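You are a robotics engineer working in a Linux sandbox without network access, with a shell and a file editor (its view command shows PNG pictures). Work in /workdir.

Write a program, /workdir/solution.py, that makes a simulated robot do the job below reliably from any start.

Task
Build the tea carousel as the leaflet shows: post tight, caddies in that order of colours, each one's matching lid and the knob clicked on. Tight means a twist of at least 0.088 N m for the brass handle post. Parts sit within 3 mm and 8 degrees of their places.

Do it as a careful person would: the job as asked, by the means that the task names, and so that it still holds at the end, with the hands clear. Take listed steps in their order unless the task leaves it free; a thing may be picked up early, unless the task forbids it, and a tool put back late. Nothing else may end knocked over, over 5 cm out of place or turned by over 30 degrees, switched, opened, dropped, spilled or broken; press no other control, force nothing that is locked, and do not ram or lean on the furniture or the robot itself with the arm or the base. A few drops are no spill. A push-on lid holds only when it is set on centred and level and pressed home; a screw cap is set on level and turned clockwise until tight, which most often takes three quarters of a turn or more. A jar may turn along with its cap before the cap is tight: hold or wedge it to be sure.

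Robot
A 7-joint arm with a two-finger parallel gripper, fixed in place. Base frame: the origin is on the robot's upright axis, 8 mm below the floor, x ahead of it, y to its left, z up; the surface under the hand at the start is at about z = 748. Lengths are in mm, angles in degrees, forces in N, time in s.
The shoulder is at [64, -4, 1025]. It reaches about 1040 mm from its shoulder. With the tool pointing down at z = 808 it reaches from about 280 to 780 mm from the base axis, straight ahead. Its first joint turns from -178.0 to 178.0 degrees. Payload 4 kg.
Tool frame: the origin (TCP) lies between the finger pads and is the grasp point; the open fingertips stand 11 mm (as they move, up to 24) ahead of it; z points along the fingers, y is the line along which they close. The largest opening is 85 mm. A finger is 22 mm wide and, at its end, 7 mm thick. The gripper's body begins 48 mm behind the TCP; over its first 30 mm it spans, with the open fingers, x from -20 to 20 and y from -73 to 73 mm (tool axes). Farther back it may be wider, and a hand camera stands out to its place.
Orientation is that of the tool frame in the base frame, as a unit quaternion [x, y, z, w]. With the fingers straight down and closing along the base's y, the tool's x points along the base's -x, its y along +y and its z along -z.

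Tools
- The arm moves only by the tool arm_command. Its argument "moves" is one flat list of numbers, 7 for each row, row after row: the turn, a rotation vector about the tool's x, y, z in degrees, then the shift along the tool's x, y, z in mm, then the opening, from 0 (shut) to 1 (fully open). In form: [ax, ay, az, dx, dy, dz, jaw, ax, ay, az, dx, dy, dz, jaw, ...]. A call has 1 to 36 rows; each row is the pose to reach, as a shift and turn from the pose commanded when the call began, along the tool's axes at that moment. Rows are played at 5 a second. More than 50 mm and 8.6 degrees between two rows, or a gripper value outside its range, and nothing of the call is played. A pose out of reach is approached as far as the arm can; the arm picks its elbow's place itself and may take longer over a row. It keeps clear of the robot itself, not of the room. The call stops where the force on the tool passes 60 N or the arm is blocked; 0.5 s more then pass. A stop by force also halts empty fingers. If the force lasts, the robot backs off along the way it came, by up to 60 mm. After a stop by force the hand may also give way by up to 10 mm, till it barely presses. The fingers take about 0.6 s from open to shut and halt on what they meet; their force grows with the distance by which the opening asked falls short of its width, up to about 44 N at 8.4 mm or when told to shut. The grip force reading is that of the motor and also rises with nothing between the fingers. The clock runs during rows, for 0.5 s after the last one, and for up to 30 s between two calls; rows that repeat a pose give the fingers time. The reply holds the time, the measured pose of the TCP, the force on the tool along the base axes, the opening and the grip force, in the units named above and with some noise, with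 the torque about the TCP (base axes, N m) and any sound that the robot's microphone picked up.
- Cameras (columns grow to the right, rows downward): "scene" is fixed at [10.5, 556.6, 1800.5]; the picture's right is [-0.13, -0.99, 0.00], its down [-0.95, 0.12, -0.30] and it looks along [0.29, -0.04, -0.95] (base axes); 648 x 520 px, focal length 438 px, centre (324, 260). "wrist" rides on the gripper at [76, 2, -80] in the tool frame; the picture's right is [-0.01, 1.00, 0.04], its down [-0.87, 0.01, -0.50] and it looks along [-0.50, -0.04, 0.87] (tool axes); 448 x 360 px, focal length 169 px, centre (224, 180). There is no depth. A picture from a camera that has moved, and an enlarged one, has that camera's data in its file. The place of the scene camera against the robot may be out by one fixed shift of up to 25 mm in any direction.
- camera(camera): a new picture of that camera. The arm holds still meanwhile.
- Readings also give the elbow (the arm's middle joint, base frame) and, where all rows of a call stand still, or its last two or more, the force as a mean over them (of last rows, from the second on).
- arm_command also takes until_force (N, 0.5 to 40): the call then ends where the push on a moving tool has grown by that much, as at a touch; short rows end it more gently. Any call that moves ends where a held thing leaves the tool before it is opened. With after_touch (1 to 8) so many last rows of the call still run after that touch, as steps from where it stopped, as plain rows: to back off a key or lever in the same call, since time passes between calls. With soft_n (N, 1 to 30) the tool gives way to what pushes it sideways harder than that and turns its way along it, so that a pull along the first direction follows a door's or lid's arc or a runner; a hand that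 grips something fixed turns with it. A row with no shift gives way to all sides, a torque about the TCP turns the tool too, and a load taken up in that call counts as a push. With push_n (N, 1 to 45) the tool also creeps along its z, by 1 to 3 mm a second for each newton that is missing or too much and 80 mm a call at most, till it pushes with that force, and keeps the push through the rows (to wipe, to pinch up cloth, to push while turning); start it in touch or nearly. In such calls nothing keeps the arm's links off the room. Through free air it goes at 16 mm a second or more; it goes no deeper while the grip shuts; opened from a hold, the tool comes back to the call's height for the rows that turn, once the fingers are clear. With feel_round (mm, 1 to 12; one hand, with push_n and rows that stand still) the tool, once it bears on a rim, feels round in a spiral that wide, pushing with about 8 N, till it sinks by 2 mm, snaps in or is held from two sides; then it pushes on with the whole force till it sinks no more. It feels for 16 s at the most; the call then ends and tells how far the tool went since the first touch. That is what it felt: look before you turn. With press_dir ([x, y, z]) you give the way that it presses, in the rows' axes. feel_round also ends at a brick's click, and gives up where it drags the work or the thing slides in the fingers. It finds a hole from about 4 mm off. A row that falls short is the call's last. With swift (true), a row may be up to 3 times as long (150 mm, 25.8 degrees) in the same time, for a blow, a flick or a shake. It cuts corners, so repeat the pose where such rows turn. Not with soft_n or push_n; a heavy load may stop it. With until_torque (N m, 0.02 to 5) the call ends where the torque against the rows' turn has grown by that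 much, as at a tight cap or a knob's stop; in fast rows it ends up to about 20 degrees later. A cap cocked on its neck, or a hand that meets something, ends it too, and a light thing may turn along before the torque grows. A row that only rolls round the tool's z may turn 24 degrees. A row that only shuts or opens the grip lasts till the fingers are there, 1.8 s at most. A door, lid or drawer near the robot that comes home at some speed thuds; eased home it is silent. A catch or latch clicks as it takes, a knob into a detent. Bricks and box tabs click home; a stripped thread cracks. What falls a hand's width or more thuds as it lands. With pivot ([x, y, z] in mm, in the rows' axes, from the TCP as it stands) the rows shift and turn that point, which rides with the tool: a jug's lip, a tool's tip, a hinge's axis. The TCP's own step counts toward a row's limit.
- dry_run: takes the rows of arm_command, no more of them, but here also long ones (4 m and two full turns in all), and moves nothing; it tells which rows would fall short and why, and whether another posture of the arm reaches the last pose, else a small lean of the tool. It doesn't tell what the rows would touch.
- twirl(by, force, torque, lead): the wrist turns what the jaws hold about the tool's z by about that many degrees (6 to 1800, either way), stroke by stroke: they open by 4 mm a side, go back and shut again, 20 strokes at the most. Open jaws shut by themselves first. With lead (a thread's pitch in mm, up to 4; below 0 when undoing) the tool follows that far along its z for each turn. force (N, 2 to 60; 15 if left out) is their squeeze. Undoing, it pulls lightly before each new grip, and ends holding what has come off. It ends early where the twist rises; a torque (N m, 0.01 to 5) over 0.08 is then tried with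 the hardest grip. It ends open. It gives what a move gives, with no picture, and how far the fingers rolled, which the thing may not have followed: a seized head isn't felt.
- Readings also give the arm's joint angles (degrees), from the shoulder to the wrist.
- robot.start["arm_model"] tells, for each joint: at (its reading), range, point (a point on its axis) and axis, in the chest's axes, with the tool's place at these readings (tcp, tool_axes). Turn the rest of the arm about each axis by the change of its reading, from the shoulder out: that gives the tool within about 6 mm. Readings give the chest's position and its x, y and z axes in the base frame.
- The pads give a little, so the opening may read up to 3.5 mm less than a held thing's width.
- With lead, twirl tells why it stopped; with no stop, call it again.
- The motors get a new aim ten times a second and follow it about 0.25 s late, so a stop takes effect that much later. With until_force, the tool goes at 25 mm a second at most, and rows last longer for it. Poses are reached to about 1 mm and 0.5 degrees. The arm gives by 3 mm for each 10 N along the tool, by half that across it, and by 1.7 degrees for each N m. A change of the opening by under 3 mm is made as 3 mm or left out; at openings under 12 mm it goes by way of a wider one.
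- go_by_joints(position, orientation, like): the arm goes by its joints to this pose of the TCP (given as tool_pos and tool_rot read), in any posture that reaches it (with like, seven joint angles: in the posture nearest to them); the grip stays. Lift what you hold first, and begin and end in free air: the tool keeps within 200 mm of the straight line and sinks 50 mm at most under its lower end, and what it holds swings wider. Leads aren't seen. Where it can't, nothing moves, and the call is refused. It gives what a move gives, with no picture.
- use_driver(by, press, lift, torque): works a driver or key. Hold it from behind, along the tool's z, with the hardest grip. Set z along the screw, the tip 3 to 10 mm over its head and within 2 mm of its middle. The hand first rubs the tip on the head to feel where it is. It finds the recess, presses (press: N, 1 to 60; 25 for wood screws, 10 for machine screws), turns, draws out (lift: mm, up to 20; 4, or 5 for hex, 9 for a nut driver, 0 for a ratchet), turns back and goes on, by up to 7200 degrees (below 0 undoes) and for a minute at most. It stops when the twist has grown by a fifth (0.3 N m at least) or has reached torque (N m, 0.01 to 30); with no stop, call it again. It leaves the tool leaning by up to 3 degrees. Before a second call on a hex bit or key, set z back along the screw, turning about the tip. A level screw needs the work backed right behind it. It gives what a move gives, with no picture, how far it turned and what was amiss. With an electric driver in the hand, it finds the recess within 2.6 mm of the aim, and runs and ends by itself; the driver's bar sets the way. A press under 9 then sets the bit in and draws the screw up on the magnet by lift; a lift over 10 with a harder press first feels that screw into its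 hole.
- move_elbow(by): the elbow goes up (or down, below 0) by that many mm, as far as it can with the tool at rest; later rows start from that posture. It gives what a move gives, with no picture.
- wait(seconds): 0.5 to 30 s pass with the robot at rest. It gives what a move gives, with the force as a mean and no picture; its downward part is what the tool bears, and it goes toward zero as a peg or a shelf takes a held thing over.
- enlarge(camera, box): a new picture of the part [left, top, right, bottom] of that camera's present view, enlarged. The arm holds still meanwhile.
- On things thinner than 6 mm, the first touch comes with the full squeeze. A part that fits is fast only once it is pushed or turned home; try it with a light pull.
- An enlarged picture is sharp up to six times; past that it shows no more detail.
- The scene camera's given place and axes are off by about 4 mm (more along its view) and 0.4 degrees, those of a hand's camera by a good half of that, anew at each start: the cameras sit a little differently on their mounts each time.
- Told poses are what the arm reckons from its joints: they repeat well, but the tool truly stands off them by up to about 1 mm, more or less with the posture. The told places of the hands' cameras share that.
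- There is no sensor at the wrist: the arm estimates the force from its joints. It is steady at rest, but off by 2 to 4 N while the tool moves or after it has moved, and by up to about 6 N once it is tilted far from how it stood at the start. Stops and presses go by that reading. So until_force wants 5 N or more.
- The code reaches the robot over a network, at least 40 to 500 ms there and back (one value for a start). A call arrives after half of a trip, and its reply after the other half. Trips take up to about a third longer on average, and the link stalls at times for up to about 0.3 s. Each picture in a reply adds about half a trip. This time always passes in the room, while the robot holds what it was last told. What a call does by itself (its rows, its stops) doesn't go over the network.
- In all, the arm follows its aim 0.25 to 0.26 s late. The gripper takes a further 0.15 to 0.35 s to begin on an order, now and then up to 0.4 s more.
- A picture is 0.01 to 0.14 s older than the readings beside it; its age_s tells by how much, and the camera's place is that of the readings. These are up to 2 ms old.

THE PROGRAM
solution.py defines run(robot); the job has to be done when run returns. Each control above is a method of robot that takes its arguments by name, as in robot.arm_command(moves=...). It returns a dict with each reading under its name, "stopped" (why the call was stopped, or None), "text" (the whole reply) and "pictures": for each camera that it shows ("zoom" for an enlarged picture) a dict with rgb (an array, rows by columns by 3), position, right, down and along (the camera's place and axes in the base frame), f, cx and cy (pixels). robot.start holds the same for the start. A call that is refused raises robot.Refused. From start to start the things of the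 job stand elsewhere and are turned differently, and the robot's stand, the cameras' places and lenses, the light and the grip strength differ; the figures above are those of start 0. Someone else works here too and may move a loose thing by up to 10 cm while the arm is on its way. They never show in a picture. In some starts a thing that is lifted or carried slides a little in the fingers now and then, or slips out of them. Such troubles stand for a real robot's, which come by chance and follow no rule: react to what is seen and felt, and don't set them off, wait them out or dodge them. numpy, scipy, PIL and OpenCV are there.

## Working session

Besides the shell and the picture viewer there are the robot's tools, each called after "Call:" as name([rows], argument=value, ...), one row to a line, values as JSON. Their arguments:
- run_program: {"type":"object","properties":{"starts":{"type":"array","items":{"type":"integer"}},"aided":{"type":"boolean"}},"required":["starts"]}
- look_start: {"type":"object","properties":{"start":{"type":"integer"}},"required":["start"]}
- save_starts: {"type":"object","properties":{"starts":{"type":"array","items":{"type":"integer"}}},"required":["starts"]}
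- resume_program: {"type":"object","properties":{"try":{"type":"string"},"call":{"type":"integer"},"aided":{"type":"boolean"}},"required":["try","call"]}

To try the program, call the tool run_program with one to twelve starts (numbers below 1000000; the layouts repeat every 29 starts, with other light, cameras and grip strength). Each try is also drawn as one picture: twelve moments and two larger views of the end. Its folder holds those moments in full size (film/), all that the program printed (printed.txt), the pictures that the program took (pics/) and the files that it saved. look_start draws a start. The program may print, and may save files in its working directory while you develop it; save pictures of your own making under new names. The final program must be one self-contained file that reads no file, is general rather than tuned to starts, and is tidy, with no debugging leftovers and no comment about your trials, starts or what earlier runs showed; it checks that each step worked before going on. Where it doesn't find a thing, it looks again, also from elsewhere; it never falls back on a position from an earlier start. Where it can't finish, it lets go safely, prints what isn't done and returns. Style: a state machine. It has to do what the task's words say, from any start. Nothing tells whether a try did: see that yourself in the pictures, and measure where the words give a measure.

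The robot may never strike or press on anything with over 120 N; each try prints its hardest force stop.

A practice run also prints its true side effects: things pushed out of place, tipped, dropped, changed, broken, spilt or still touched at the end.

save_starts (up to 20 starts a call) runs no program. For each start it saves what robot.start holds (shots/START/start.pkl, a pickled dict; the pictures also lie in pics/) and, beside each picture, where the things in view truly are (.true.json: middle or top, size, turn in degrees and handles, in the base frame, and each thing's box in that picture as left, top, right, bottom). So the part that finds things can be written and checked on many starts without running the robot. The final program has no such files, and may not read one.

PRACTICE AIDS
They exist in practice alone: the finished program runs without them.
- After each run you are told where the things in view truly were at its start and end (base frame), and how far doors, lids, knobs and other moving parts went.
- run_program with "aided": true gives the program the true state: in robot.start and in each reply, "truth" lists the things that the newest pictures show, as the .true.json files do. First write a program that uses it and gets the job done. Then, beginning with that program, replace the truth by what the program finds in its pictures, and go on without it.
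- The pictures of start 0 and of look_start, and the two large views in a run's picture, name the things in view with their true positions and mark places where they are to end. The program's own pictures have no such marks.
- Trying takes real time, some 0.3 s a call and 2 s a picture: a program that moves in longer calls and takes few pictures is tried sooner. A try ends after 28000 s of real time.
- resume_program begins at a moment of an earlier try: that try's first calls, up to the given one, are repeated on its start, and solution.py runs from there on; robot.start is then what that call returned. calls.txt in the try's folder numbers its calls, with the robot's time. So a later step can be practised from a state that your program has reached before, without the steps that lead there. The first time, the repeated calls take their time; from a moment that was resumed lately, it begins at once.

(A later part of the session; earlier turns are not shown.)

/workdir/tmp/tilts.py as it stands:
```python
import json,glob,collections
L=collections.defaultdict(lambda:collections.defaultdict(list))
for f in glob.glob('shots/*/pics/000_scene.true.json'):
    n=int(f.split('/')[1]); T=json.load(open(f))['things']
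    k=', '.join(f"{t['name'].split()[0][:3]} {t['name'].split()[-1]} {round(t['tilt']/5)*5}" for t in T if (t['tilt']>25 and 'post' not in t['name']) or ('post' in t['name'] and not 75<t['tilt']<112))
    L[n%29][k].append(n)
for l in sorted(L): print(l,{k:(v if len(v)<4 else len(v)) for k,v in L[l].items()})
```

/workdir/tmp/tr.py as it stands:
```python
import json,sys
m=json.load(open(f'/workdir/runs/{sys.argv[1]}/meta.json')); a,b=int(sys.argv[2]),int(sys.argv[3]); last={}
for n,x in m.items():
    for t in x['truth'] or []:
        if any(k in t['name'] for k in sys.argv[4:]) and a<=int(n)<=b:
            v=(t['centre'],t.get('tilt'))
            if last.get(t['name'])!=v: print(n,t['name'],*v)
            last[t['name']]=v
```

Call:
run_program(starts=[2011,2012,2013,2014,2016,2018,2020,2022], aided=true)

```text
start 2011: the program ran to its end; ended at 2037 s after 904 calls; force stops 0; side effects: none; picture: runs/065_start2011/film.png
truly, at the start (base frame, mm): marble carousel foot middle [315.0, 593.0, 797.0], turned -50.0 degrees; steel bearing middle [6.0, 703.0, 761.0], turned 31.0 degrees; wooden turntable middle [182.0, 746.0, 777.0], turned 8.0 degrees; blue tea caddy middle [361.0, 348.0, 785.0], turned 30.0 degrees; yellow tea caddy middle [371.0, 744.0, 781.0], turned 50.0 degrees; red tea caddy middle [428.0, 512.0, 785.0], turned 26.0 degrees; green tea caddy middle [597.0, 318.0, 776.0], turned -45.0 degrees; white tea caddy middle [577.0, 385.0, 785.0], turned -132.0 degrees; black tea caddy middle [461.0, 586.0, 785.0], turned 39.0 degrees; brass handle post middle [37.0, 640.0, 767.0], turned 174.0 degrees; wooden knob middle [243.0, 457.0, 771.0], turned 91.0 degrees; blue caddy lid middle [448.0, 210.0, 760.0], turned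 140.0 degrees; yellow caddy lid middle [352.0, 452.0, 764.0], turned -78.0 degrees; red caddy lid middle [523.0, 567.0, 762.0], turned -39.0 degrees; green caddy lid middle [176.0, 526.0, 764.0], turned 99.0 degrees; white caddy lid middle [684.0, 385.0, 755.0], turned 76.0 degrees
truly, at the end (base frame, mm): wooden turntable middle [316.0, 598.0, 804.0], turned 153.0 degrees; blue tea caddy middle [368.0, 571.0, 819.0], turned 31.0 degrees; yellow tea caddy middle [365.0, 629.0, 819.0], turned -142.0 degrees; red tea caddy middle [314.0, 656.0, 819.0], turned 8.0 degrees; green tea caddy middle [264.0, 624.0, 819.0], turned 15.0 degrees; white tea caddy middle [267.0, 565.0, 819.0], turned 138.0 degrees; black tea caddy middle [319.0, 539.0, 819.0], turned 85.0 degrees; brass handle post middle [316.0, 598.0, 863.0], turned -51.0 degrees; wooden knob middle [316.0, 598.0, 906.0], turned 19.0 degrees; blue caddy lid middle [368.0, 571.0, 845.0], turned 151.0 degrees; yellow caddy lid middle [365.0, 629.0, 845.0], turned -29.0 degrees; red caddy lid middle [314.0, 656.0, 845.0], turned 71.0 degrees; green caddy lid middle [264.0, 624.0, 845.0], turned -166.0 degrees; white caddy lid middle [267.0, 565.0, 845.0], turned 84.0 degrees; black caddy lid middle [319.0, 539.0, 845.0], turned -69.0 degrees; tea carousel board middle [309.0, 566.0, 752.0], turned -47.0 degrees
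Colours, clockwise from above: red, yellow, blue, black, white, green
TEST DROP bearing 100
Setback in MOUNT (bearing): test: it left the tool
Setback in CHECK (bearing): the bearing does not sit in its place
The post took a twist of 0.37 N m.
TEST DROP knob 78
Setback in MOUNT (knob): test: it left the tool
Setback in MOUNT (red lid): the red caddy is not where it was expected
TEST DROP blue lid 106
Setback in MOUNT (blue lid): test: it left the tool
The carousel is built.

start 2012: the program ran to its end; ended at 4834 s after 1577 calls; force stops 0; side effects: tea white lid on the floor; picture: runs/065_start2012/film.png
truly, at the start (base frame, mm): marble carousel foot middle [401.0, 514.0, 781.0], turned -58.0 degrees; steel bearing middle [66.0, 692.0, 744.0], turned -67.0 degrees; wooden turntable middle [267.0, 727.0, 761.0], turned -134.0 degrees; red tea caddy middle [524.0, 656.0, 752.0], turned 131.0 degrees; yellow tea caddy middle [578.0, 442.0, 769.0], turned 23.0 degrees; green tea caddy middle [481.0, 425.0, 769.0], turned 133.0 degrees; blue tea caddy middle [703.0, 268.0, 760.0], turned 47.0 degrees; white tea caddy middle [595.0, 350.0, 769.0], turned -8.0 degrees; black tea caddy middle [263.0, 432.0, 769.0], turned -72.0 degrees; brass handle post middle [183.0, 614.0, 751.0], turned -149.0 degrees; wooden knob middle [121.0, 561.0, 746.0], turned -18.0 degrees; red caddy lid middle [597.0, 237.0, 748.0], turned 176.0 degrees; yellow caddy lid middle [476.0, 179.0, 748.0], turned 166.0 degrees; green caddy lid middle [543.0, 290.0, 748.0], turned -25.0 degrees; blue caddy lid middle [353.0, 273.0, 744.0], turned 77.0 degrees; white caddy lid middle [227.0, 505.0, 748.0], turned -5.0 degrees
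truly, at the end (base frame, mm): wooden turntable middle [400.0, 517.0, 788.0], turned 9.0 degrees; red tea caddy middle [378.0, 462.0, 803.0], turned 177.0 degrees; yellow tea caddy middle [437.0, 471.0, 803.0], turned 164.0 degrees; blue tea caddy middle [422.0, 572.0, 803.0], turned -133.0 degrees; white tea caddy middle [364.0, 563.0, 803.0], turned -29.0 degrees; black tea caddy middle [341.0, 508.0, 803.0], turned -30.0 degrees; brass handle post middle [400.0, 517.0, 848.0], turned -165.0 degrees; wooden knob middle [400.0, 517.0, 891.0], turned -70.0 degrees; red caddy lid middle [378.0, 462.0, 830.0], turned -24.0 degrees; yellow caddy lid middle [437.0, 471.0, 830.0], turned 72.0 degrees; green caddy lid middle [459.0, 526.0, 830.0], turned 88.0 degrees; blue caddy lid middle [352.0, 273.0, 744.0], turned 78.0 degrees; white caddy lid middle [-13.0, 503.0, 13.0], turned 85.0 degrees; black caddy lid middle [341.0, 508.0, 830.0], turned 6.0 degrees; tea carousel leaflet middle [655.0, 703.0, 864.0], turned -58.0 degrees; tea carousel board middle [379.0, 509.0, 736.0], turned -52.0 degrees
Colours, clockwise from above: green, yellow, red, black, white, blue
The post took a twist of 0.32 N m.
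TEST DROP black caddy 72
Setback in MOUNT (black caddy): test: it left the tool
Setback in PUT_ASIDE (black caddy): stopped in row 13: the held thing left the tool; the commanded pose is now the measured one
Setback in LIFT (black caddy): the black caddy slid in the fingers
TEST DROP black caddy 82
Setback in PUT_ASIDE (black caddy): test: it left the tool
TEST DROP black lid 113
Setback in MOUNT (black lid): test: it left the tool
Setback in PICK (white lid): the white lid is not where it was expected
Setback in PICK (white lid): the white lid is not where it was expected
Setback in PICK (white lid): the white lid is not where it was expected
Setback in PICK (white lid): the fingers did not get hold of the white lid
Setback in PICK (white lid): the white lid is not where it was expected
Setback in PICK (white lid): the fingers did not get hold of the white lid
Setback in PICK (white lid): the fingers did not get hold of the white lid
Setback in PICK (white lid): the white lid is not where it was expected
Setback in PICK (white lid): the white lid is not where it was expected
Not done: white lid, blue lid

start 2013: the program ran to its end; ended at 2883 s after 1201 calls; force stops 0; side effects: none; picture: runs/065_start2013/film.png
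truly, at the start (base frame, mm): marble carousel foot middle [291.0, 530.0, 787.0], turned -63.0 degrees; steel bearing middle [-1.0, 624.0, 747.0], turned -69.0 degrees; wooden turntable middle [191.0, 692.0, 765.0], turned 43.0 degrees; green tea caddy middle [509.0, 168.0, 765.0], turned 60.0 degrees; yellow tea caddy middle [555.0, 418.0, 773.0], turned 118.0 degrees; red tea caddy middle [490.0, 481.0, 773.0], turned -62.0 degrees; blue tea caddy middle [601.0, 336.0, 773.0], turned -94.0 degrees; white tea caddy middle [158.0, 503.0, 773.0], turned -64.0 degrees; black tea caddy middle [214.0, 349.0, 769.0], turned 110.0 degrees; brass handle post middle [206.0, 447.0, 754.0], turned 165.0 degrees; wooden knob middle [76.0, 539.0, 758.0], turned -31.0 degrees; green caddy lid middle [404.0, 311.0, 750.0], turned -121.0 degrees; yellow caddy lid middle [395.0, 199.0, 750.0], turned -161.0 degrees; red caddy lid middle [375.0, 388.0, 750.0], turned -33.0 degrees; blue caddy lid middle [310.0, 293.0, 750.0], turned -104.0 degrees; white caddy lid middle [505.0, 298.0, 750.0], turned 76.0 degrees
truly, at the end (base frame, mm): wooden turntable middle [291.0, 533.0, 794.0], turned 34.0 degrees; green tea caddy middle [235.0, 562.0, 810.0], turned -79.0 degrees; yellow tea caddy middle [239.0, 498.0, 810.0], turned 179.0 degrees; red tea caddy middle [296.0, 470.0, 810.0], turned -33.0 degrees; blue tea caddy middle [348.0, 504.0, 810.0], turned 97.0 degrees; white tea caddy middle [343.0, 568.0, 810.0], turned -76.0 degrees; black tea caddy middle [287.0, 597.0, 810.0], turned -52.0 degrees; brass handle post middle [291.0, 533.0, 859.0], turned -155.0 degrees; wooden knob middle [291.0, 533.0, 905.0], turned -77.0 degrees; green caddy lid middle [235.0, 562.0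, 839.0], turned 53.0 degrees; yellow caddy lid middle [239.0, 498.0, 839.0], turned -158.0 degrees; red caddy lid middle [296.0, 470.0, 839.0], turned -139.0 degrees; blue caddy lid middle [309.0, 293.0, 750.0], turned -104.0 degrees; white caddy lid middle [452.0, 422.0, 750.0], turned -55.0 degrees; black caddy lid middle [287.0, 597.0, 839.0], turned 144.0 degrees; tea carousel board middle [293.0, 515.0, 738.0], turned -46.0 degrees
Colours, clockwise from above: red, yellow, green, black, white, blue
The post took a twist of 0.58 N m.
TEST DROP black caddy 81
Setback in MOUNT (black caddy): test: it left the tool
Setback in CHECK (black caddy): the black caddy does not sit in its place
Setback in PICK (red lid): the red lid is not where it was expected
TEST DROP green lid 106
Setback in MOUNT (green lid): test: it left the tool
TEST DROP white lid 114
Setback in MOUNT (white lid): test: it left the tool
Setback in CHECK (white lid): the white lid does not sit in its place
Setback in MOUNT (white lid): the white lid does not go on
Setback in MOUNT (white lid): the white lid does not go on
Setback in MOUNT (white lid): the white lid does not go on
Setback in MOUNT (white lid): the white lid does not go on
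Setback in MOUNT (white lid): the white lid does not go on
Setback in MOUNT (white lid): the white lid does not go on
Setback in MOUNT (white lid): the white lid does not go on
Setback in MOUNT (white lid): the white lid does not go on
Not done: white lid, blue lid

start 2014: the program ran to its end; ended at 1767 s after 830 calls; force stops 0; side effects: none; picture: runs/065_start2014/film.png
truly, at the start (base frame, mm): marble carousel foot middle [616.0, 275.0, 784.0], turned -67.0 degrees; steel bearing middle [406.0, 565.0, 747.0], turned -54.0 degrees; wooden turntable middle [575.0, 474.0, 764.0], turned -92.0 degrees; green tea caddy middle [686.0, -119.0, 763.0], turned -108.0 degrees; yellow tea caddy middle [514.0, -127.0, 763.0], turned 55.0 degrees; red tea caddy middle [683.0, 80.0, 772.0], turned -160.0 degrees; blue tea caddy middle [729.0, -3.0, 763.0], turned -4.0 degrees; white tea caddy middle [577.0, 127.0, 772.0], turned -79.0 degrees; black tea caddy middle [438.0, 247.0, 772.0], turned 103.0 degrees; brass handle post middle [402.0, 476.0, 755.0], turned 72.0 degrees; wooden knob middle [388.0, 382.0, 758.0], turned 144.0 degrees; green caddy lid middle [495.0, -28.0, 751.0], turned 101.0 degrees; yellow caddy lid middle [420.0, -121.0, 743.0], turned -111.0 degrees; red caddy lid middle [402.0, 70.0, 751.0], turned 58.0 degrees; blue caddy lid middle [486.0, 116.0, 751.0], turned -40.0 degrees; white caddy lid middle [585.0, 70.0, 751.0], turned 32.0 degrees
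truly, at the end (base frame, mm): wooden turntable middle [618.0, 276.0, 790.0], turned 158.0 degrees; green tea caddy middle [625.0, 219.0, 805.0], turned 74.0 degrees; yellow tea caddy middle [671.0, 254.0, 805.0], turned -122.0 degrees; red tea caddy middle [664.0, 311.0, 805.0], turned 130.0 degrees; blue tea caddy middle [610.0, 334.0, 805.0], turned 136.0 degrees; white tea caddy middle [564.0, 299.0, 805.0], turned 120.0 degrees; black tea caddy middle [572.0, 241.0, 805.0], turned -165.0 degrees; brass handle post middle [618.0, 277.0, 849.0], turned 157.0 degrees; wooden knob middle [618.0, 277.0, 892.0], turned -67.0 degrees; green caddy lid middle [625.0, 219.0, 831.0], turned 21.0 degrees; yellow caddy lid middle [671.0, 254.0, 831.0], turned 151.0 degrees; red caddy lid middle [664.0, 311.0, 831.0], turned 126.0 degrees; blue caddy lid middle [610.0, 334.0, 831.0], turned 127.0 degrees; white caddy lid middle [564.0, 299.0, 831.0], turned 97.0 degrees; black caddy lid middle [572.0, 241.0, 831.0], turned 104.0 degrees; tea carousel board middle [541.0, 262.0, 739.0], turned -89.0 degrees
Colours, clockwise from above: red, yellow, green, black, white, blue
The post took a twist of 0.58 N m.
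TEST DROP yellow caddy 99
Setback in MOUNT (yellow caddy): test: it left the tool
TEST DROP white lid 135
Setback in MOUNT (white lid): test: it left the tool
The carousel is built.

start 2016: the program ran to its end; ended at 2963 s after 1213 calls; force stops 0; side effects: none; picture: runs/065_start2016/film.png
truly, at the start (base frame, mm): marble carousel foot middle [287.0, 666.0, 796.0], turned -51.0 degrees; steel bearing middle [23.0, 714.0, 754.0], turned -82.0 degrees; wooden turntable middle [151.0, 806.0, 774.0], turned -8.0 degrees; blue tea caddy middle [396.0, 454.0, 782.0], turned -139.0 degrees; yellow tea caddy middle [535.0, 336.0, 774.0], turned -137.0 degrees; red tea caddy middle [375.0, 583.0, 782.0], turned -94.0 degrees; green tea caddy middle [491.0, 263.0, 774.0], turned 77.0 degrees; white tea caddy middle [475.0, 619.0, 782.0], turned 72.0 degrees; black tea caddy middle [104.0, 536.0, 779.0], turned 18.0 degrees; brass handle post middle [186.0, 534.0, 763.0], turned 52.0 degrees; wooden knob middle [-19.0, 668.0, 767.0], turned -29.0 degrees; blue caddy lid middle [462.0, 384.0, 758.0], turned -6.0 degrees; yellow caddy lid middle [399.0, 319.0, 758.0], turned -59.0 degrees; red caddy lid middle [522.0, 506.0, 758.0], turned -21.0 degrees; green caddy lid middle [260.0, 486.0, 758.0], turned 50.0 degrees; white caddy lid middle [630.0, 420.0, 750.0], turned 135.0 degrees
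truly, at the end (base frame, mm): wooden turntable middle [281.0, 643.0, 804.0], turned -2.0 degrees; blue tea caddy middle [348.0, 640.0, 821.0], turned -147.0 degrees; yellow tea caddy middle [317.0, 699.0, 821.0], turned -43.0 degrees; red tea caddy middle [251.0, 702.0, 821.0], turned 1.0 degrees; green tea caddy middle [214.0, 645.0, 821.0], turned 147.0 degrees; white tea caddy middle [245.0, 587.0, 821.0], turned 5.0 degrees; black tea caddy middle [311.0, 583.0, 821.0], turned 30.0 degrees; brass handle post middle [280.0, 643.0, 872.0], turned -156.0 degrees; wooden knob middle [280.0, 643.0, 921.0], turned 63.0 degrees; blue caddy lid middle [348.0, 640.0, 851.0], turned 66.0 degrees; yellow caddy lid middle [317.0, 699.0, 851.0], turned -32.0 degrees; red caddy lid middle [251.0, 702.0, 851.0], turned 113.0 degrees; green caddy lid middle [214.0, 645.0, 851.0], turned -6.0 degrees; white caddy lid middle [245.0, 587.0, 851.0], turned 16.0 degrees; black caddy lid middle [311.0, 583.0, 851.0], turned -73.0 degrees; tea carousel board middle [265.0, 631.0, 746.0], turned -39.0 degrees
Colours, clockwise from above: red, yellow, blue, black, white, green
TEST DROP post 77
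Setback in PUT_ASIDE (post): test: it left the tool
The post took a twist of 0.55 N m.
TEST DROP blue lid 49
Setback in MOUNT (blue lid): test: it left the tool
Setback in MOUNT (blue lid): the blue lid does not go on
Setback in MOUNT (blue lid): the blue lid does not go on
TEST DROP blue lid 120
Setback in RECOVER (blue lid): test: it left the tool
Setback in MOUNT (blue lid): the blue lid does not go on
Setback in MOUNT (blue lid): the blue lid does not go on
Setback in MOUNT (blue lid): the blue lid does not go on
Setback in MOUNT (blue lid): the blue lid does not go on
The carousel is built.

start 2018: the program ran to its end; ended at 1787 s after 717 calls; force stops 0; side effects: none; picture: runs/065_start2018/film.png
truly, at the start (base frame, mm): marble carousel foot middle [242.0, 549.0, 784.0], turned -30.0 degrees; steel bearing middle [-43.0, 642.0, 744.0], turned -8.0 degrees; wooden turntable middle [110.0, 712.0, 762.0], turned -25.0 degrees; blue tea caddy middle [338.0, 266.0, 771.0], turned -54.0 degrees; yellow tea caddy middle [423.0, 292.0, 771.0], turned -167.0 degrees; green tea caddy middle [502.0, 444.0, 771.0], turned 95.0 degrees; red tea caddy middle [324.0, 659.0, 771.0], turned -155.0 degrees; white tea caddy middle [468.0, 366.0, 771.0], turned 140.0 degrees; black tea caddy middle [589.0, 335.0, 766.0], turned -157.0 degrees; brass handle post middle [0.0, 566.0, 749.0], turned -101.0 degrees; wooden knob middle [292.0, 699.0, 756.0], turned -109.0 degrees; blue caddy lid middle [416.0, 401.0, 748.0], turned 53.0 degrees; yellow caddy lid middle [220.0, 377.0, 748.0], turned 95.0 degrees; green caddy lid middle [275.0, 305.0, 748.0], turned -114.0 degrees; red caddy lid middle [395.0, 573.0, 748.0], turned -142.0 degrees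; white caddy lid middle [456.0, 257.0, 748.0], turned 135.0 degrees
truly, at the end (base frame, mm): wooden turntable middle [243.0, 552.0, 791.0], turned 13.0 degrees; blue tea caddy middle [286.0, 506.0, 807.0], turned -85.0 degrees; yellow tea caddy middle [305.0, 567.0, 807.0], turned 12.0 degrees; green tea caddy middle [261.0, 613.0, 807.0], turned -71.0 degrees; red tea caddy middle [200.0, 600.0, 807.0], turned 112.0 degrees; white tea caddy middle [182.0, 538.0, 807.0], turned 17.0 degrees; black tea caddy middle [224.0, 492.0, 807.0], turned -84.0 degrees; brass handle post middle [242.0, 552.0, 856.0], turned -78.0 degrees; wooden knob middle [242.0, 552.0, 902.0], turned 92.0 degrees; blue caddy lid middle [286.0, 506.0, 836.0], turned -26.0 degrees; yellow caddy lid middle [305.0, 567.0, 836.0], turned 28.0 degrees; green caddy lid middle [261.0, 613.0, 836.0], turned 5.0 degrees; red caddy lid middle [200.0, 600.0, 836.0], turned -159.0 degrees; white caddy lid middle [182.0, 538.0, 836.0], turned 149.0 degrees; black caddy lid middle [224.0, 492.0, 836.0], turned -125.0 degrees; tea carousel board middle [247.0, 532.0, 736.0], turned -48.0 degrees
Colours, clockwise from above: green, yellow, blue, black, white, red
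TEST DROP turntable 83
Setback in MOUNT (turntable): test: it left the tool
TEST DROP post 88
Setback in PUT_ASIDE (post): test: it left the tool
The post took a twist of 0.27 N m.
TEST DROP white lid 113
Setback in MOUNT (white lid): test: it left the tool
The carousel is built.

start 2020: the program ran to its end; ended at 1913 s after 868 calls; force stops 0; side effects: none; picture: runs/065_start2020/film.png
truly, at the start (base frame, mm): marble carousel foot middle [369.0, 500.0, 796.0], turned 39.0 degrees; steel bearing middle [39.0, 644.0, 758.0], turned -18.0 degrees; wooden turntable middle [253.0, 636.0, 775.0], turned -53.0 degrees; blue tea caddy middle [537.0, 133.0, 774.0], turned -27.0 degrees; yellow tea caddy middle [613.0, 205.0, 774.0], turned 8.0 degrees; red tea caddy middle [665.0, 292.0, 774.0], turned -126.0 degrees; green tea caddy middle [495.0, 429.0, 783.0], turned 110.0 degrees; white tea caddy middle [412.0, 353.0, 783.0], turned -130.0 degrees; black tea caddy middle [137.0, 413.0, 778.0], turned 93.0 degrees; brass handle post middle [239.0, 437.0, 765.0], turned 19.0 degrees; wooden knob middle [254.0, 318.0, 769.0], turned 124.0 degrees; blue caddy lid middle [359.0, 210.0, 761.0], turned -19.0 degrees; yellow caddy lid middle [498.0, 247.0, 761.0], turned -25.0 degrees; red caddy lid middle [556.0, 313.0, 761.0], turned -37.0 degrees; green caddy lid middle [335.0, 318.0, 761.0], turned 151.0 degrees; white caddy lid middle [462.0, 81.0, 752.0], turned -19.0 degrees
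truly, at the end (base frame, mm): wooden turntable middle [369.0, 503.0, 803.0], turned -119.0 degrees; blue tea caddy middle [338.0, 556.0, 818.0], turned -23.0 degrees; yellow tea caddy middle [308.0, 503.0, 818.0], turned 21.0 degrees; red tea caddy middle [339.0, 451.0, 818.0], turned -8.0 degrees; green tea caddy middle [399.0, 452.0, 818.0], turned -68.0 degrees; black tea caddy middle [398.0, 557.0, 818.0], turned 60.0 degrees; brass handle post middle [369.0, 503.0, 864.0], turned -107.0 degrees; wooden knob middle [369.0, 503.0, 909.0], turned 61.0 degrees; blue caddy lid middle [338.0, 556.0, 845.0], turned -142.0 degrees; yellow caddy lid middle [308.0, 503.0, 845.0], turned -86.0 degrees; red caddy lid middle [339.0, 451.0, 845.0], turned -163.0 degrees; green caddy lid middle [399.0, 452.0, 845.0], turned -93.0 degrees; white caddy lid middle [429.0, 504.0, 845.0], turned 33.0 degrees; black caddy lid middle [398.0, 557.0, 845.0], turned -1.0 degrees; tea carousel board middle [323.0, 457.0, 749.0], turned -52.0 degrees; tea carousel leaflet middle [565.0, 654.0, 877.0], turned -48.0 degrees
Colours, clockwise from above: red, yellow, blue, black, white, green
TEST DROP post 60
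Setback in PUT_ASIDE (post): test: it left the tool
TEST DROP post 78
Setback in MOUNT (post): test: it left the tool
Setback in LIFT (post): the post slid in the fingers
The post took a twist of 0.38 N m.
TEST DROP green lid 109
Setback in MOUNT (green lid): test: it left the tool
The carousel is built.

start 2022: the program ran to its end; ended at 1654 s after 808 calls; force stops 0; side effects: none; picture: runs/065_start2022/film.png
truly, at the start (base frame, mm): marble carousel foot middle [237.0, 556.0, 791.0], turned -40.0 degrees; steel bearing middle [-69.0, 653.0, 754.0], turned 162.0 degrees; wooden turntable middle [98.0, 734.0, 771.0], turned 38.0 degrees; green tea caddy middle [534.0, 283.0, 770.0], turned -27.0 degrees; yellow tea caddy middle [250.0, 380.0, 778.0], turned 8.0 degrees; blue tea caddy middle [334.0, 392.0, 778.0], turned -149.0 degrees; red tea caddy middle [378.0, 515.0, 778.0], turned -6.0 degrees; white tea caddy middle [209.0, 338.0, 778.0], turned -136.0 degrees; black tea caddy middle [458.0, 460.0, 778.0], turned 159.0 degrees; brass handle post middle [1.0, 556.0, 761.0], turned 81.0 degrees; wooden knob middle [101.0, 528.0, 765.0], turned 70.0 degrees; green caddy lid middle [164.0, 381.0, 757.0], turned 179.0 degrees; yellow caddy lid middle [370.0, 164.0, 753.0], turned 66.0 degrees; blue caddy lid middle [64.0, 457.0, 756.0], turned 55.0 degrees; red caddy lid middle [403.0, 247.0, 757.0], turned 97.0 degrees; white caddy lid middle [302.0, 267.0, 757.0], turned 103.0 degrees
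truly, at the end (base frame, mm): wooden turntable middle [240.0, 559.0, 797.0], turned 58.0 degrees; green tea caddy middle [268.0, 507.0, 813.0], turned 150.0 degrees; yellow tea caddy middle [300.0, 557.0, 813.0], turned -71.0 degrees; blue tea caddy middle [273.0, 610.0, 813.0], turned 132.0 degrees; red tea caddy middle [213.0, 612.0, 813.0], turned -26.0 degrees; white tea caddy middle [182.0, 563.0, 813.0], turned 69.0 degrees; black tea caddy middle [208.0, 510.0, 813.0], turned 3.0 degrees; brass handle post middle [240.0, 560.0, 857.0], turned -146.0 degrees; wooden knob middle [240.0, 560.0, 901.0], turned 40.0 degrees; green caddy lid middle [268.0, 507.0, 839.0], turned -96.0 degrees; yellow caddy lid middle [300.0, 557.0, 839.0], turned 136.0 degrees; blue caddy lid middle [273.0, 610.0, 839.0], turned 66.0 degrees; red caddy lid middle [213.0, 612.0, 839.0], turned -104.0 degrees; white caddy lid middle [182.0, 563.0, 839.0], turned -96.0 degrees; black caddy lid middle [208.0, 510.0, 839.0], turned -59.0 degrees; tea carousel board middle [229.0, 528.0, 746.0], turned -44.0 degrees
Colours, clockwise from above: blue, yellow, green, black, white, red
TEST DROP turntable 84
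Setback in MOUNT (turntable): test: it left the tool
TEST DROP post 84
Setback in PUT_ASIDE (post): test: it left the tool
The post took a twist of 0.30 N m.
TEST DROP black caddy 79
Setback in MOUNT (black caddy): test: it left the tool
The carousel is built.
```

```bash
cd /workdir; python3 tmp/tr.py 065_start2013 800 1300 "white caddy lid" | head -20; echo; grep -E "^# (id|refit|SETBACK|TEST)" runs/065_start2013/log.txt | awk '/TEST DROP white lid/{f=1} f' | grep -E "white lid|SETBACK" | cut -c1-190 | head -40
```

```text
801 white caddy lid [518.0, 381.0, 750.0] 180
817 white caddy lid [517.0, 382.0, 775.0] 180
819 white caddy lid [349.0, 500.0, 864.0] 180
843 white caddy lid [405.0, 396.0, 750.0] 180
873 white caddy lid [405.0, 396.0, 775.0] 180
875 white caddy lid [354.0, 521.0, 864.0] 180
902 white caddy lid [84.0, 634.0, 750.0] 180
930 white caddy lid [84.0, 633.0, 775.0] 180
933 white caddy lid [357.0, 529.0, 864.0] 180
957 white caddy lid [549.0, 381.0, 750.0] 180
987 white caddy lid [548.0, 382.0, 775.0] 180
990 white caddy lid [356.0, 536.0, 863.0] 180
1018 white caddy lid [84.0, 638.0, 750.0] 180
1046 white caddy lid [85.0, 638.0, 775.0] 180
1049 white caddy lid [351.0, 559.0, 865.0] 180
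1052 white caddy lid [353.0, 558.0, 868.0] 179
1055 white caddy lid [351.0, 559.0, 864.0] 180
1076 white caddy lid [84.0, 636.0, 750.0] 180
1104 white caddy lid [84.0, 637.0, 775.0] 180
1107 white caddy lid [347.0, 565.0, 863.0] 179

# TEST DROP white lid [347.0, 498.0, 866.0] above 114
# SETBACK MOUNT white lid test: it left the tool
# refit 714 FAILED white lid
# refit 716 white lid [350.5, 498.6, 817.8] t3.5 q0.36 e27 d [2.8, 1.6, -12.3] | white tea caddy [3.9, 1.3, 15.8] t0
# refit 718 FAILED white lid
# SETBACK CHECK white lid the white lid does not sit in its place
# id 723 g0.00 t0 -> white lid [348.1, 497.3, 820.5] t9.1 q0.34 e28 d 9.9 | white tea caddy [2.1, -0.5, 18.4] t0
# id 725 g0.34 t9 -> white lid [345.3, 502.3, 816.9] t11.4 q0.61 e67 d 6.5 | white tea caddy [-1.0, 3.9, 14.7] t0
# id 747 g1.03 t0 -> white lid [437.3, 498.1, 759.2] t179.8 q0.66 e183 d 4.3 | white caddy lid [0.3, -0.8, 1.2] t180
# id 749 g0.66 t180 -> white lid [437.8, 498.4, 745.3] t0.2 q0.67 e156 d 2.1 | white caddy lid [0.9, -0.6, 3.2] t180
# refit 751 white lid [437.5, 498.3, 744.9] t0.1 q0.64 e144 d [-0.3, -0.1, -0.4] | white caddy lid [0.5, -0.7, 2.9] t180
# refit 756 white lid [437.9, 498.6, 770.1] t0.2 q0.60 e104 d [0.4, -0.1, 0.5] | white caddy lid [0.9, -0.4, 3.1] t180
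# refit 758 white lid [346.7, 497.3, 859.0] t0.2 q0.52 e81 d [-0.0, 0.1, 0.0] | white caddy lid [-0.3, 0.3, 3.0] t180
# SETBACK MOUNT white lid the white lid does not go on
# id 788 g0.52 t0 -> white lid [517.6, 380.4, 759.3] t179.8 q0.64 e175 d 2.2 | white caddy lid [-0.4, -0.6, 1.3] t180
# id 790 g0.64 t180 -> white lid [517.7, 380.6, 745.3] t0.3 q0.70 e165 d 2.0 | white caddy lid [-0.3, -0.3, 3.2] t180
# refit 813 white lid [517.7, 380.5, 744.9] t0.2 q0.65 e149 d [-0.1, -0.2, -0.3] | white caddy lid [-0.3, -0.5, 2.9] t180
# refit 817 white lid [517.7, 381.4, 769.1] t0.2 q0.58 e95 d [0.2, 0.5, 0.1] | white caddy lid [0.6, -0.6, 2.1] t180
# refit 819 white lid [348.8, 500.3, 858.4] t0.1 q0.52 e79 d [-0.1, 0.1, 0.2] | white caddy lid [-0.2, 0.3, 2.4] t180
# SETBACK MOUNT white lid the white lid does not go on
# id 843 g0.52 t0 -> white lid [405.4, 395.4, 759.4] t179.7 q0.66 e182 d 2.0 | white caddy lid [0.3, -0.6, 1.4] t180
# id 845 g0.66 t180 -> white lid [405.3, 395.4, 745.2] t0.4 q0.69 e160 d 1.7 | white caddy lid [0.4, -0.6, 3.1] t180
# refit 868 white lid [405.5, 395.5, 745.1] t0.2 q0.65 e148 d [0.1, 0.1, -0.1] | white caddy lid [0.5, -0.5, 3.0] t180
# refit 873 white lid [405.5, 395.7, 770.1] t0.3 q0.61 e106 d [-0.3, -0.0, -0.1] | white caddy lid [0.5, -0.3, 3.1] t180
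# refit 875 white lid [355.1, 520.8, 859.3] t0.2 q0.53 e81 d [0.2, -0.2, 0.4] | white caddy lid [1.1, -0.2, 3.3] t180
# SETBACK MOUNT white lid the white lid does not go on
# id 902 g0.53 t0 -> white lid [84.2, 633.5, 745.6] t0.2 q0.65 e150 d 3.1 | white caddy lid [0.2, -0.5, 3.6] t180
# refit 925 white lid [84.4, 633.5, 745.0] t0.1 q0.63 e140 d [0.3, -0.0, -0.6] | white caddy lid [0.5, -0.5, 3.0] t180
# refit 930 white lid [84.4, 633.4, 770.1] t0.2 q0.57 e96 d [-0.0, 0.4, 0.1] | white caddy lid [0.4, 0.4, 3.1] t180
# refit 933 white lid [356.9, 528.6, 858.7] t0.3 q0.49 e71 d [-0.0, 0.0, 0.0] | white caddy lid [-0.1, -0.5, 2.7] t180
# SETBACK MOUNT white lid the white lid does not go on
# id 957 g0.49 t0 -> white lid [549.0, 380.8, 759.4] t179.8 q0.64 e175 d 2.3 | white caddy lid [-0.0, -0.1, 1.4] t180
# id 959 g0.64 t180 -> white lid [549.2, 381.1, 745.2] t0.3 q0.69 e161 d 1.8 | white caddy lid [0.2, 0.1, 3.2] t180
# refit 982 white lid [549.1, 381.1, 744.9] t0.1 q0.66 e151 d [-0.1, 0.0, -0.2] | white caddy lid [0.1, 0.1, 2.9] t180
# refit 987 white lid [548.8, 381.6, 769.9] t0.3 q0.59 e101 d [0.1, 0.6, 0.1] | white caddy lid [0.7, -0.5, 2.9] t180
# refit 990 white lid [356.5, 535.5, 858.5] t0.2 q0.54 e86 d [0.3, -0.2, 0.4] | white caddy lid [0.5, -0.5, 3.5] t180
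# SETBACK MOUNT white lid the white lid does not go on
# id 1018 g0.54 t0 -> white lid [84.4, 637.4, 745.7] t0.1 q0.65 e150 d 0.3 | white caddy lid [0.4, -0.5, 3.7] t180
# refit 1041 white lid [84.8, 637.9, 745.0] t0.0 q0.66 e150 d [0.4, 0.5, -0.7] | white caddy lid [0.8, -0.1, 2.9] t180
# refit 1046 white lid [84.7, 638.0, 770.1] t0.3 q0.61 e105 d [0.4, -0.2, 0.2] | white caddy lid [-0.3, -0.0, 3.0] t180
```

```bash
cd /workdir && grep -E "^# (id|refit|SETBACK|TEST|STATE (FREE|PUT|MOUNT))" runs/065_start2016/log.txt | awk '/TEST DROP blue lid/{f=1} f' | grep -E "blue lid|SETBACK" | cut -c1-170 | head -70; python3 tmp/tilts.py 2>&1 | tail -30
```

```text
# TEST DROP blue lid [420.0, 426.0, 809.0] above 49
# SETBACK MOUNT blue lid test: it left the tool
# id 642 g0.88 t0 -> blue lid [383.8, 338.3, 750.8] t0.3 q0.60 e130 d 4.3 | blue caddy lid [0.8, 0.4, 1.1] t180
# refit 644 blue lid [383.6, 337.9, 750.8] t0.2 q0.59 e126 d [-0.2, -0.4, 0.0] | blue caddy lid [0.6, -0.0, 1.1] t180
# refit 649 blue lid [383.6, 337.4, 775.9] t0.3 q0.61 e114 d [-0.3, -0.6, -0.0] | blue caddy lid [0.6, -0.6, 0.3] t180
# STATE MOUNT blue lid n 649 t 1540.8 real 2290
# refit 652 blue lid [212.0, 641.6, 871.0] t0.2 q0.58 e103 d [0.2, -0.0, 0.3] | blue caddy lid [0.0, 0.6, 0.4] t180
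# SETBACK MOUNT blue lid the blue lid does not go on
# id 681 g0.58 t0 -> blue lid [357.6, 467.0, 751.6] t0.1 q0.63 e141 d 1.1 | blue caddy lid [0.5, 0.0, 1.9] t180
# refit 704 blue lid [357.5, 466.6, 751.3] t0.1 q0.61 e132 d [-0.0, -0.4, -0.3] | blue caddy lid [0.5, -0.4, 1.6] t180
# refit 709 blue lid [357.7, 466.1, 775.7] t0.3 q0.62 e111 d [-0.3, -0.5, -0.5] | blue caddy lid [0.8, 0.1, 1.0] t180
# STATE MOUNT blue lid n 709 t 1709.9 real 2701
# refit 712 blue lid [212.5, 648.4, 869.4] t0.5 q0.56 e94 d [0.1, -0.0, 0.2] | blue caddy lid [0.6, 0.4, 0.7] t179
# SETBACK MOUNT blue lid the blue lid does not go on
# TEST DROP blue lid [52.0, 657.0, 881.0] above 120
# SETBACK RECOVER blue lid test: it left the tool
# id 739 g0.56 t0 -> blue lid [62.5, 654.8, 766.1] t179.8 q0.68 e194 d 11.0 | blue caddy lid [-0.5, -0.2, -0.3] t180
# id 741 g0.68 t180 -> blue lid [62.6, 655.1, 751.4] t0.3 q0.61 e134 d 2.1 | blue caddy lid [-0.3, 0.2, 1.8] t180
# refit 764 blue lid [62.3, 655.1, 751.0] t0.2 q0.61 e132 d [-0.3, -0.1, -0.4] | blue caddy lid [-0.7, 0.1, 1.3] t180
# refit 769 blue lid [61.8, 656.0, 775.6] t0.3 q0.64 e122 d [-0.1, 0.1, -0.2] | blue caddy lid [-0.2, 1.0, 0.9] t180
# STATE MOUNT blue lid n 769 t 1879.8 real 3135
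# refit 771 blue lid [214.1, 657.5, 870.3] t0.3 q0.58 e102 d [0.2, -0.3, 0.5] | blue caddy lid [0.1, 0.5, 0.6] t180
# SETBACK MOUNT blue lid the blue lid does not go on
# id 791 g0.58 t0 -> blue lid [407.0, 458.1, 751.6] t0.1 q0.63 e142 d 0.7 | blue caddy lid [0.0, 0.1, 1.9] t180
# refit 813 blue lid [407.0, 458.0, 751.2] t0.0 q0.61 e133 d [-0.0, -0.1, -0.4] | blue caddy lid [-0.0, -0.0, 1.6] t180
# refit 817 blue lid [406.8, 457.8, 776.1] t0.4 q0.62 e115 d [-0.2, -0.3, -0.4] | blue caddy lid [-0.2, -0.2, 0.5] t180
# STATE MOUNT blue lid n 817 t 1997.2 real 3369
# refit 820 blue lid [215.3, 660.0, 870.7] t0.3 q0.57 e100 d [0.0, -0.1, 0.2] | blue caddy lid [0.3, 1.0, 1.0] t180
# SETBACK MOUNT blue lid the blue lid does not go on
# id 842 g0.57 t0 -> blue lid [367.3, 474.4, 751.6] t0.3 q0.63 e142 d 0.9 | blue caddy lid [0.3, 0.4, 1.9] t180
# refit 877 blue lid [366.8, 474.2, 750.8] t0.2 q0.61 e132 d [-0.5, -0.3, -0.9] | blue caddy lid [-0.2, 0.2, 1.1] t180
# refit 882 blue lid [366.7, 474.0, 776.3] t0.3 q0.62 e116 d [-0.3, 0.6, -0.1] | blue caddy lid [-0.4, -0.1, 0.6] t180
# STATE MOUNT blue lid n 882 t 2155.5 real 3686
# refit 885 blue lid [213.6, 643.9, 870.6] t0.5 q0.58 e103 d [0.2, -0.1, 0.3] | blue caddy lid [-0.4, 0.9, 0.9] t180
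# SETBACK MOUNT blue lid the blue lid does not go on
# id 905 g0.58 t0 -> blue lid [424.9, 465.8, 751.3] t0.2 q0.63 e139 d 1.0 | blue caddy lid [0.8, 0.8, 1.7] t180
# refit 928 blue lid [424.7, 465.7, 751.1] t0.0 q0.61 e133 d [-0.2, -0.1, -0.2] | blue caddy lid [0.7, 0.7, 1.4] t180
# refit 933 blue lid [425.0, 465.1, 775.8] t0.4 q0.63 e118 d [-0.3, -0.4, -0.3] | blue caddy lid [0.0, 0.1, 1.1] t180
# STATE MOUNT blue lid n 933 t 2279.3 real 3954
# refit 936 blue lid [212.9, 647.8, 870.1] t0.5 q0.57 e99 d [0.0, -0.1, 0.1] | blue caddy lid [-0.0, -0.2, 0.5] t180
# SETBACK MOUNT blue lid the blue lid does not go on
# id 963 g0.57 t0 -> blue lid [472.1, 481.0, 766.0] t179.5 q0.63 e169 d 1.4 | blue caddy lid [1.1, 0.0, -0.4] t180
# id 965 g0.63 t180 -> blue lid [471.4, 480.7, 765.7] t179.8 q0.69 e194 d 0.8 | blue caddy lid [0.4, -0.3, -0.6] t180
# refit 989 blue lid [471.5, 482.3, 766.6] t179.8 q0.51 e119 d [-0.1, 1.3, -0.2] | blue caddy lid [0.5, 1.3, 0.3] t180
# refit 994 blue lid [471.7, 481.9, 791.8] t179.6 q0.77 e179 d [-0.2, -0.4, -0.4] | blue caddy lid [0.7, 1.9, -0.6] t180
# STATE PUT_ASIDE blue lid n 994 t 2468.2 real 4450
# id 1001 g0.77 t90 -> blue lid [430.2, 476.1, 773.6] t90.2 q0.84 e192 d 4.1 | blue caddy lid [0.9, 0.6, -1.4] t90
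# refit 1005 blue lid [429.2, 477.2, 774.3] t90.1 q0.75 e181 d [-0.9, 1.4, 0.4] | blue caddy lid [-0.0, 1.8, -0.7] t90
# refit 1010 blue lid [429.8, 476.4, 799.6] t90.8 q0.79 e132 d [0.2, -0.1, 0.1] | blue caddy lid [0.5, 2.0, -0.5] t90
# STATE PUT_ASIDE blue lid n 1010 t 2521.3 real 4520
# id 1018 g0.79 t0 -> blue lid [434.5, 457.8, 749.5] t0.5 q0.65 e146 d 10.1 | blue caddy lid [0.5, 0.8, -0.1] t0
# refit 1020 blue lid [433.9, 457.8, 748.8] t0.3 q0.80 e201 d [-0.5, 0.0, -0.7] | blue caddy lid [-0.0, 0.8, -0.9] t0
# refit 1024 blue lid [434.2, 458.4, 773.7] t0.3 q0.80 e165 d [-0.3, 0.6, -0.1] | blue caddy lid [0.2, 0.4, -0.9] t0
# STATE MOUNT blue lid n 1024 t 2561.6 real 4571
# refit 1027 blue lid [215.4, 658.1, 870.5] t0.1 q0.72 e142 d [0.1, -0.1, 0.3] | blue caddy lid [0.4, 0.1, -1.2] t0
# refit 1037 blue lid [214.6, 659.4, 842.8] t0.4 q0.72 e178 d [-0.7, -0.2, 1.4] | blue caddy lid [0.7, 1.4, -0.8] t0
# refit 1062 blue lid [249.2, 583.7, 842.5] t0.2 q0.64 e145 d [0.2, -0.5, 0.9] | blue caddy lid [0.3, 0.7, -0.1] t0
# refit 1111 blue lid [310.8, 583.8, 843.1] t0.3 q0.57 e119 d [0.9, -0.3, 1.5] | blue caddy lid [-0.1, -0.1, 0.4] t0
# refit 1161 blue lid [347.7, 645.5, 841.9] t0.5 q0.60 e58 d [0.6, -0.1, 0.6] | blue caddy lid [-0.3, -0.5, -0.8] t0
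# refit 1206 blue lid [347.3, 640.6, 841.8] t0.3 q0.71 e166 d [-0.4, -0.3, 0.1] | blue caddy lid [-0.6, 0.6, -0.9] t0
0 {'': 6}
1 {'': 6}
2 {'': 6}
3 {'gre caddy 55': [3, 293], 'gre caddy 75': 4}
4 {'': 6}
5 {'': 6}
6 {'': 6}
7 {'red caddy 65': [1022, 326], 'red caddy 90': 4}
8 {'red caddy 90, whi caddy 90': 4, 'red caddy 90': [327, 1023]}
9 {'': 6}
10 {'': 6}
11 {'red caddy 90': 4, '': [330, 1026]}
12 {'': 6}
13 {'': 6}
15 {'': 6}
16 {'gre caddy 90, bra post 0': [1031]}
17 {'': [1032]}
18 {'blu caddy 90, bla caddy 45': [1033]}
19 {'': [1034]}
20 {'': [1035]}
21 {'': [1065, 1036]}
22 {'': [1037, 1066]}
23 {'whi caddy 90': [1067], 'whi caddy 65': [1038]}
24 {'red caddy 90': [1039], '': [1068]}
25 {'': [1040, 1069]}
26 {'bla caddy 90': [1070, 1041]}
27 {'woo knob 120': 4, 'woo knob 75': [1042]}
28 {'': [57, 1072]}
```

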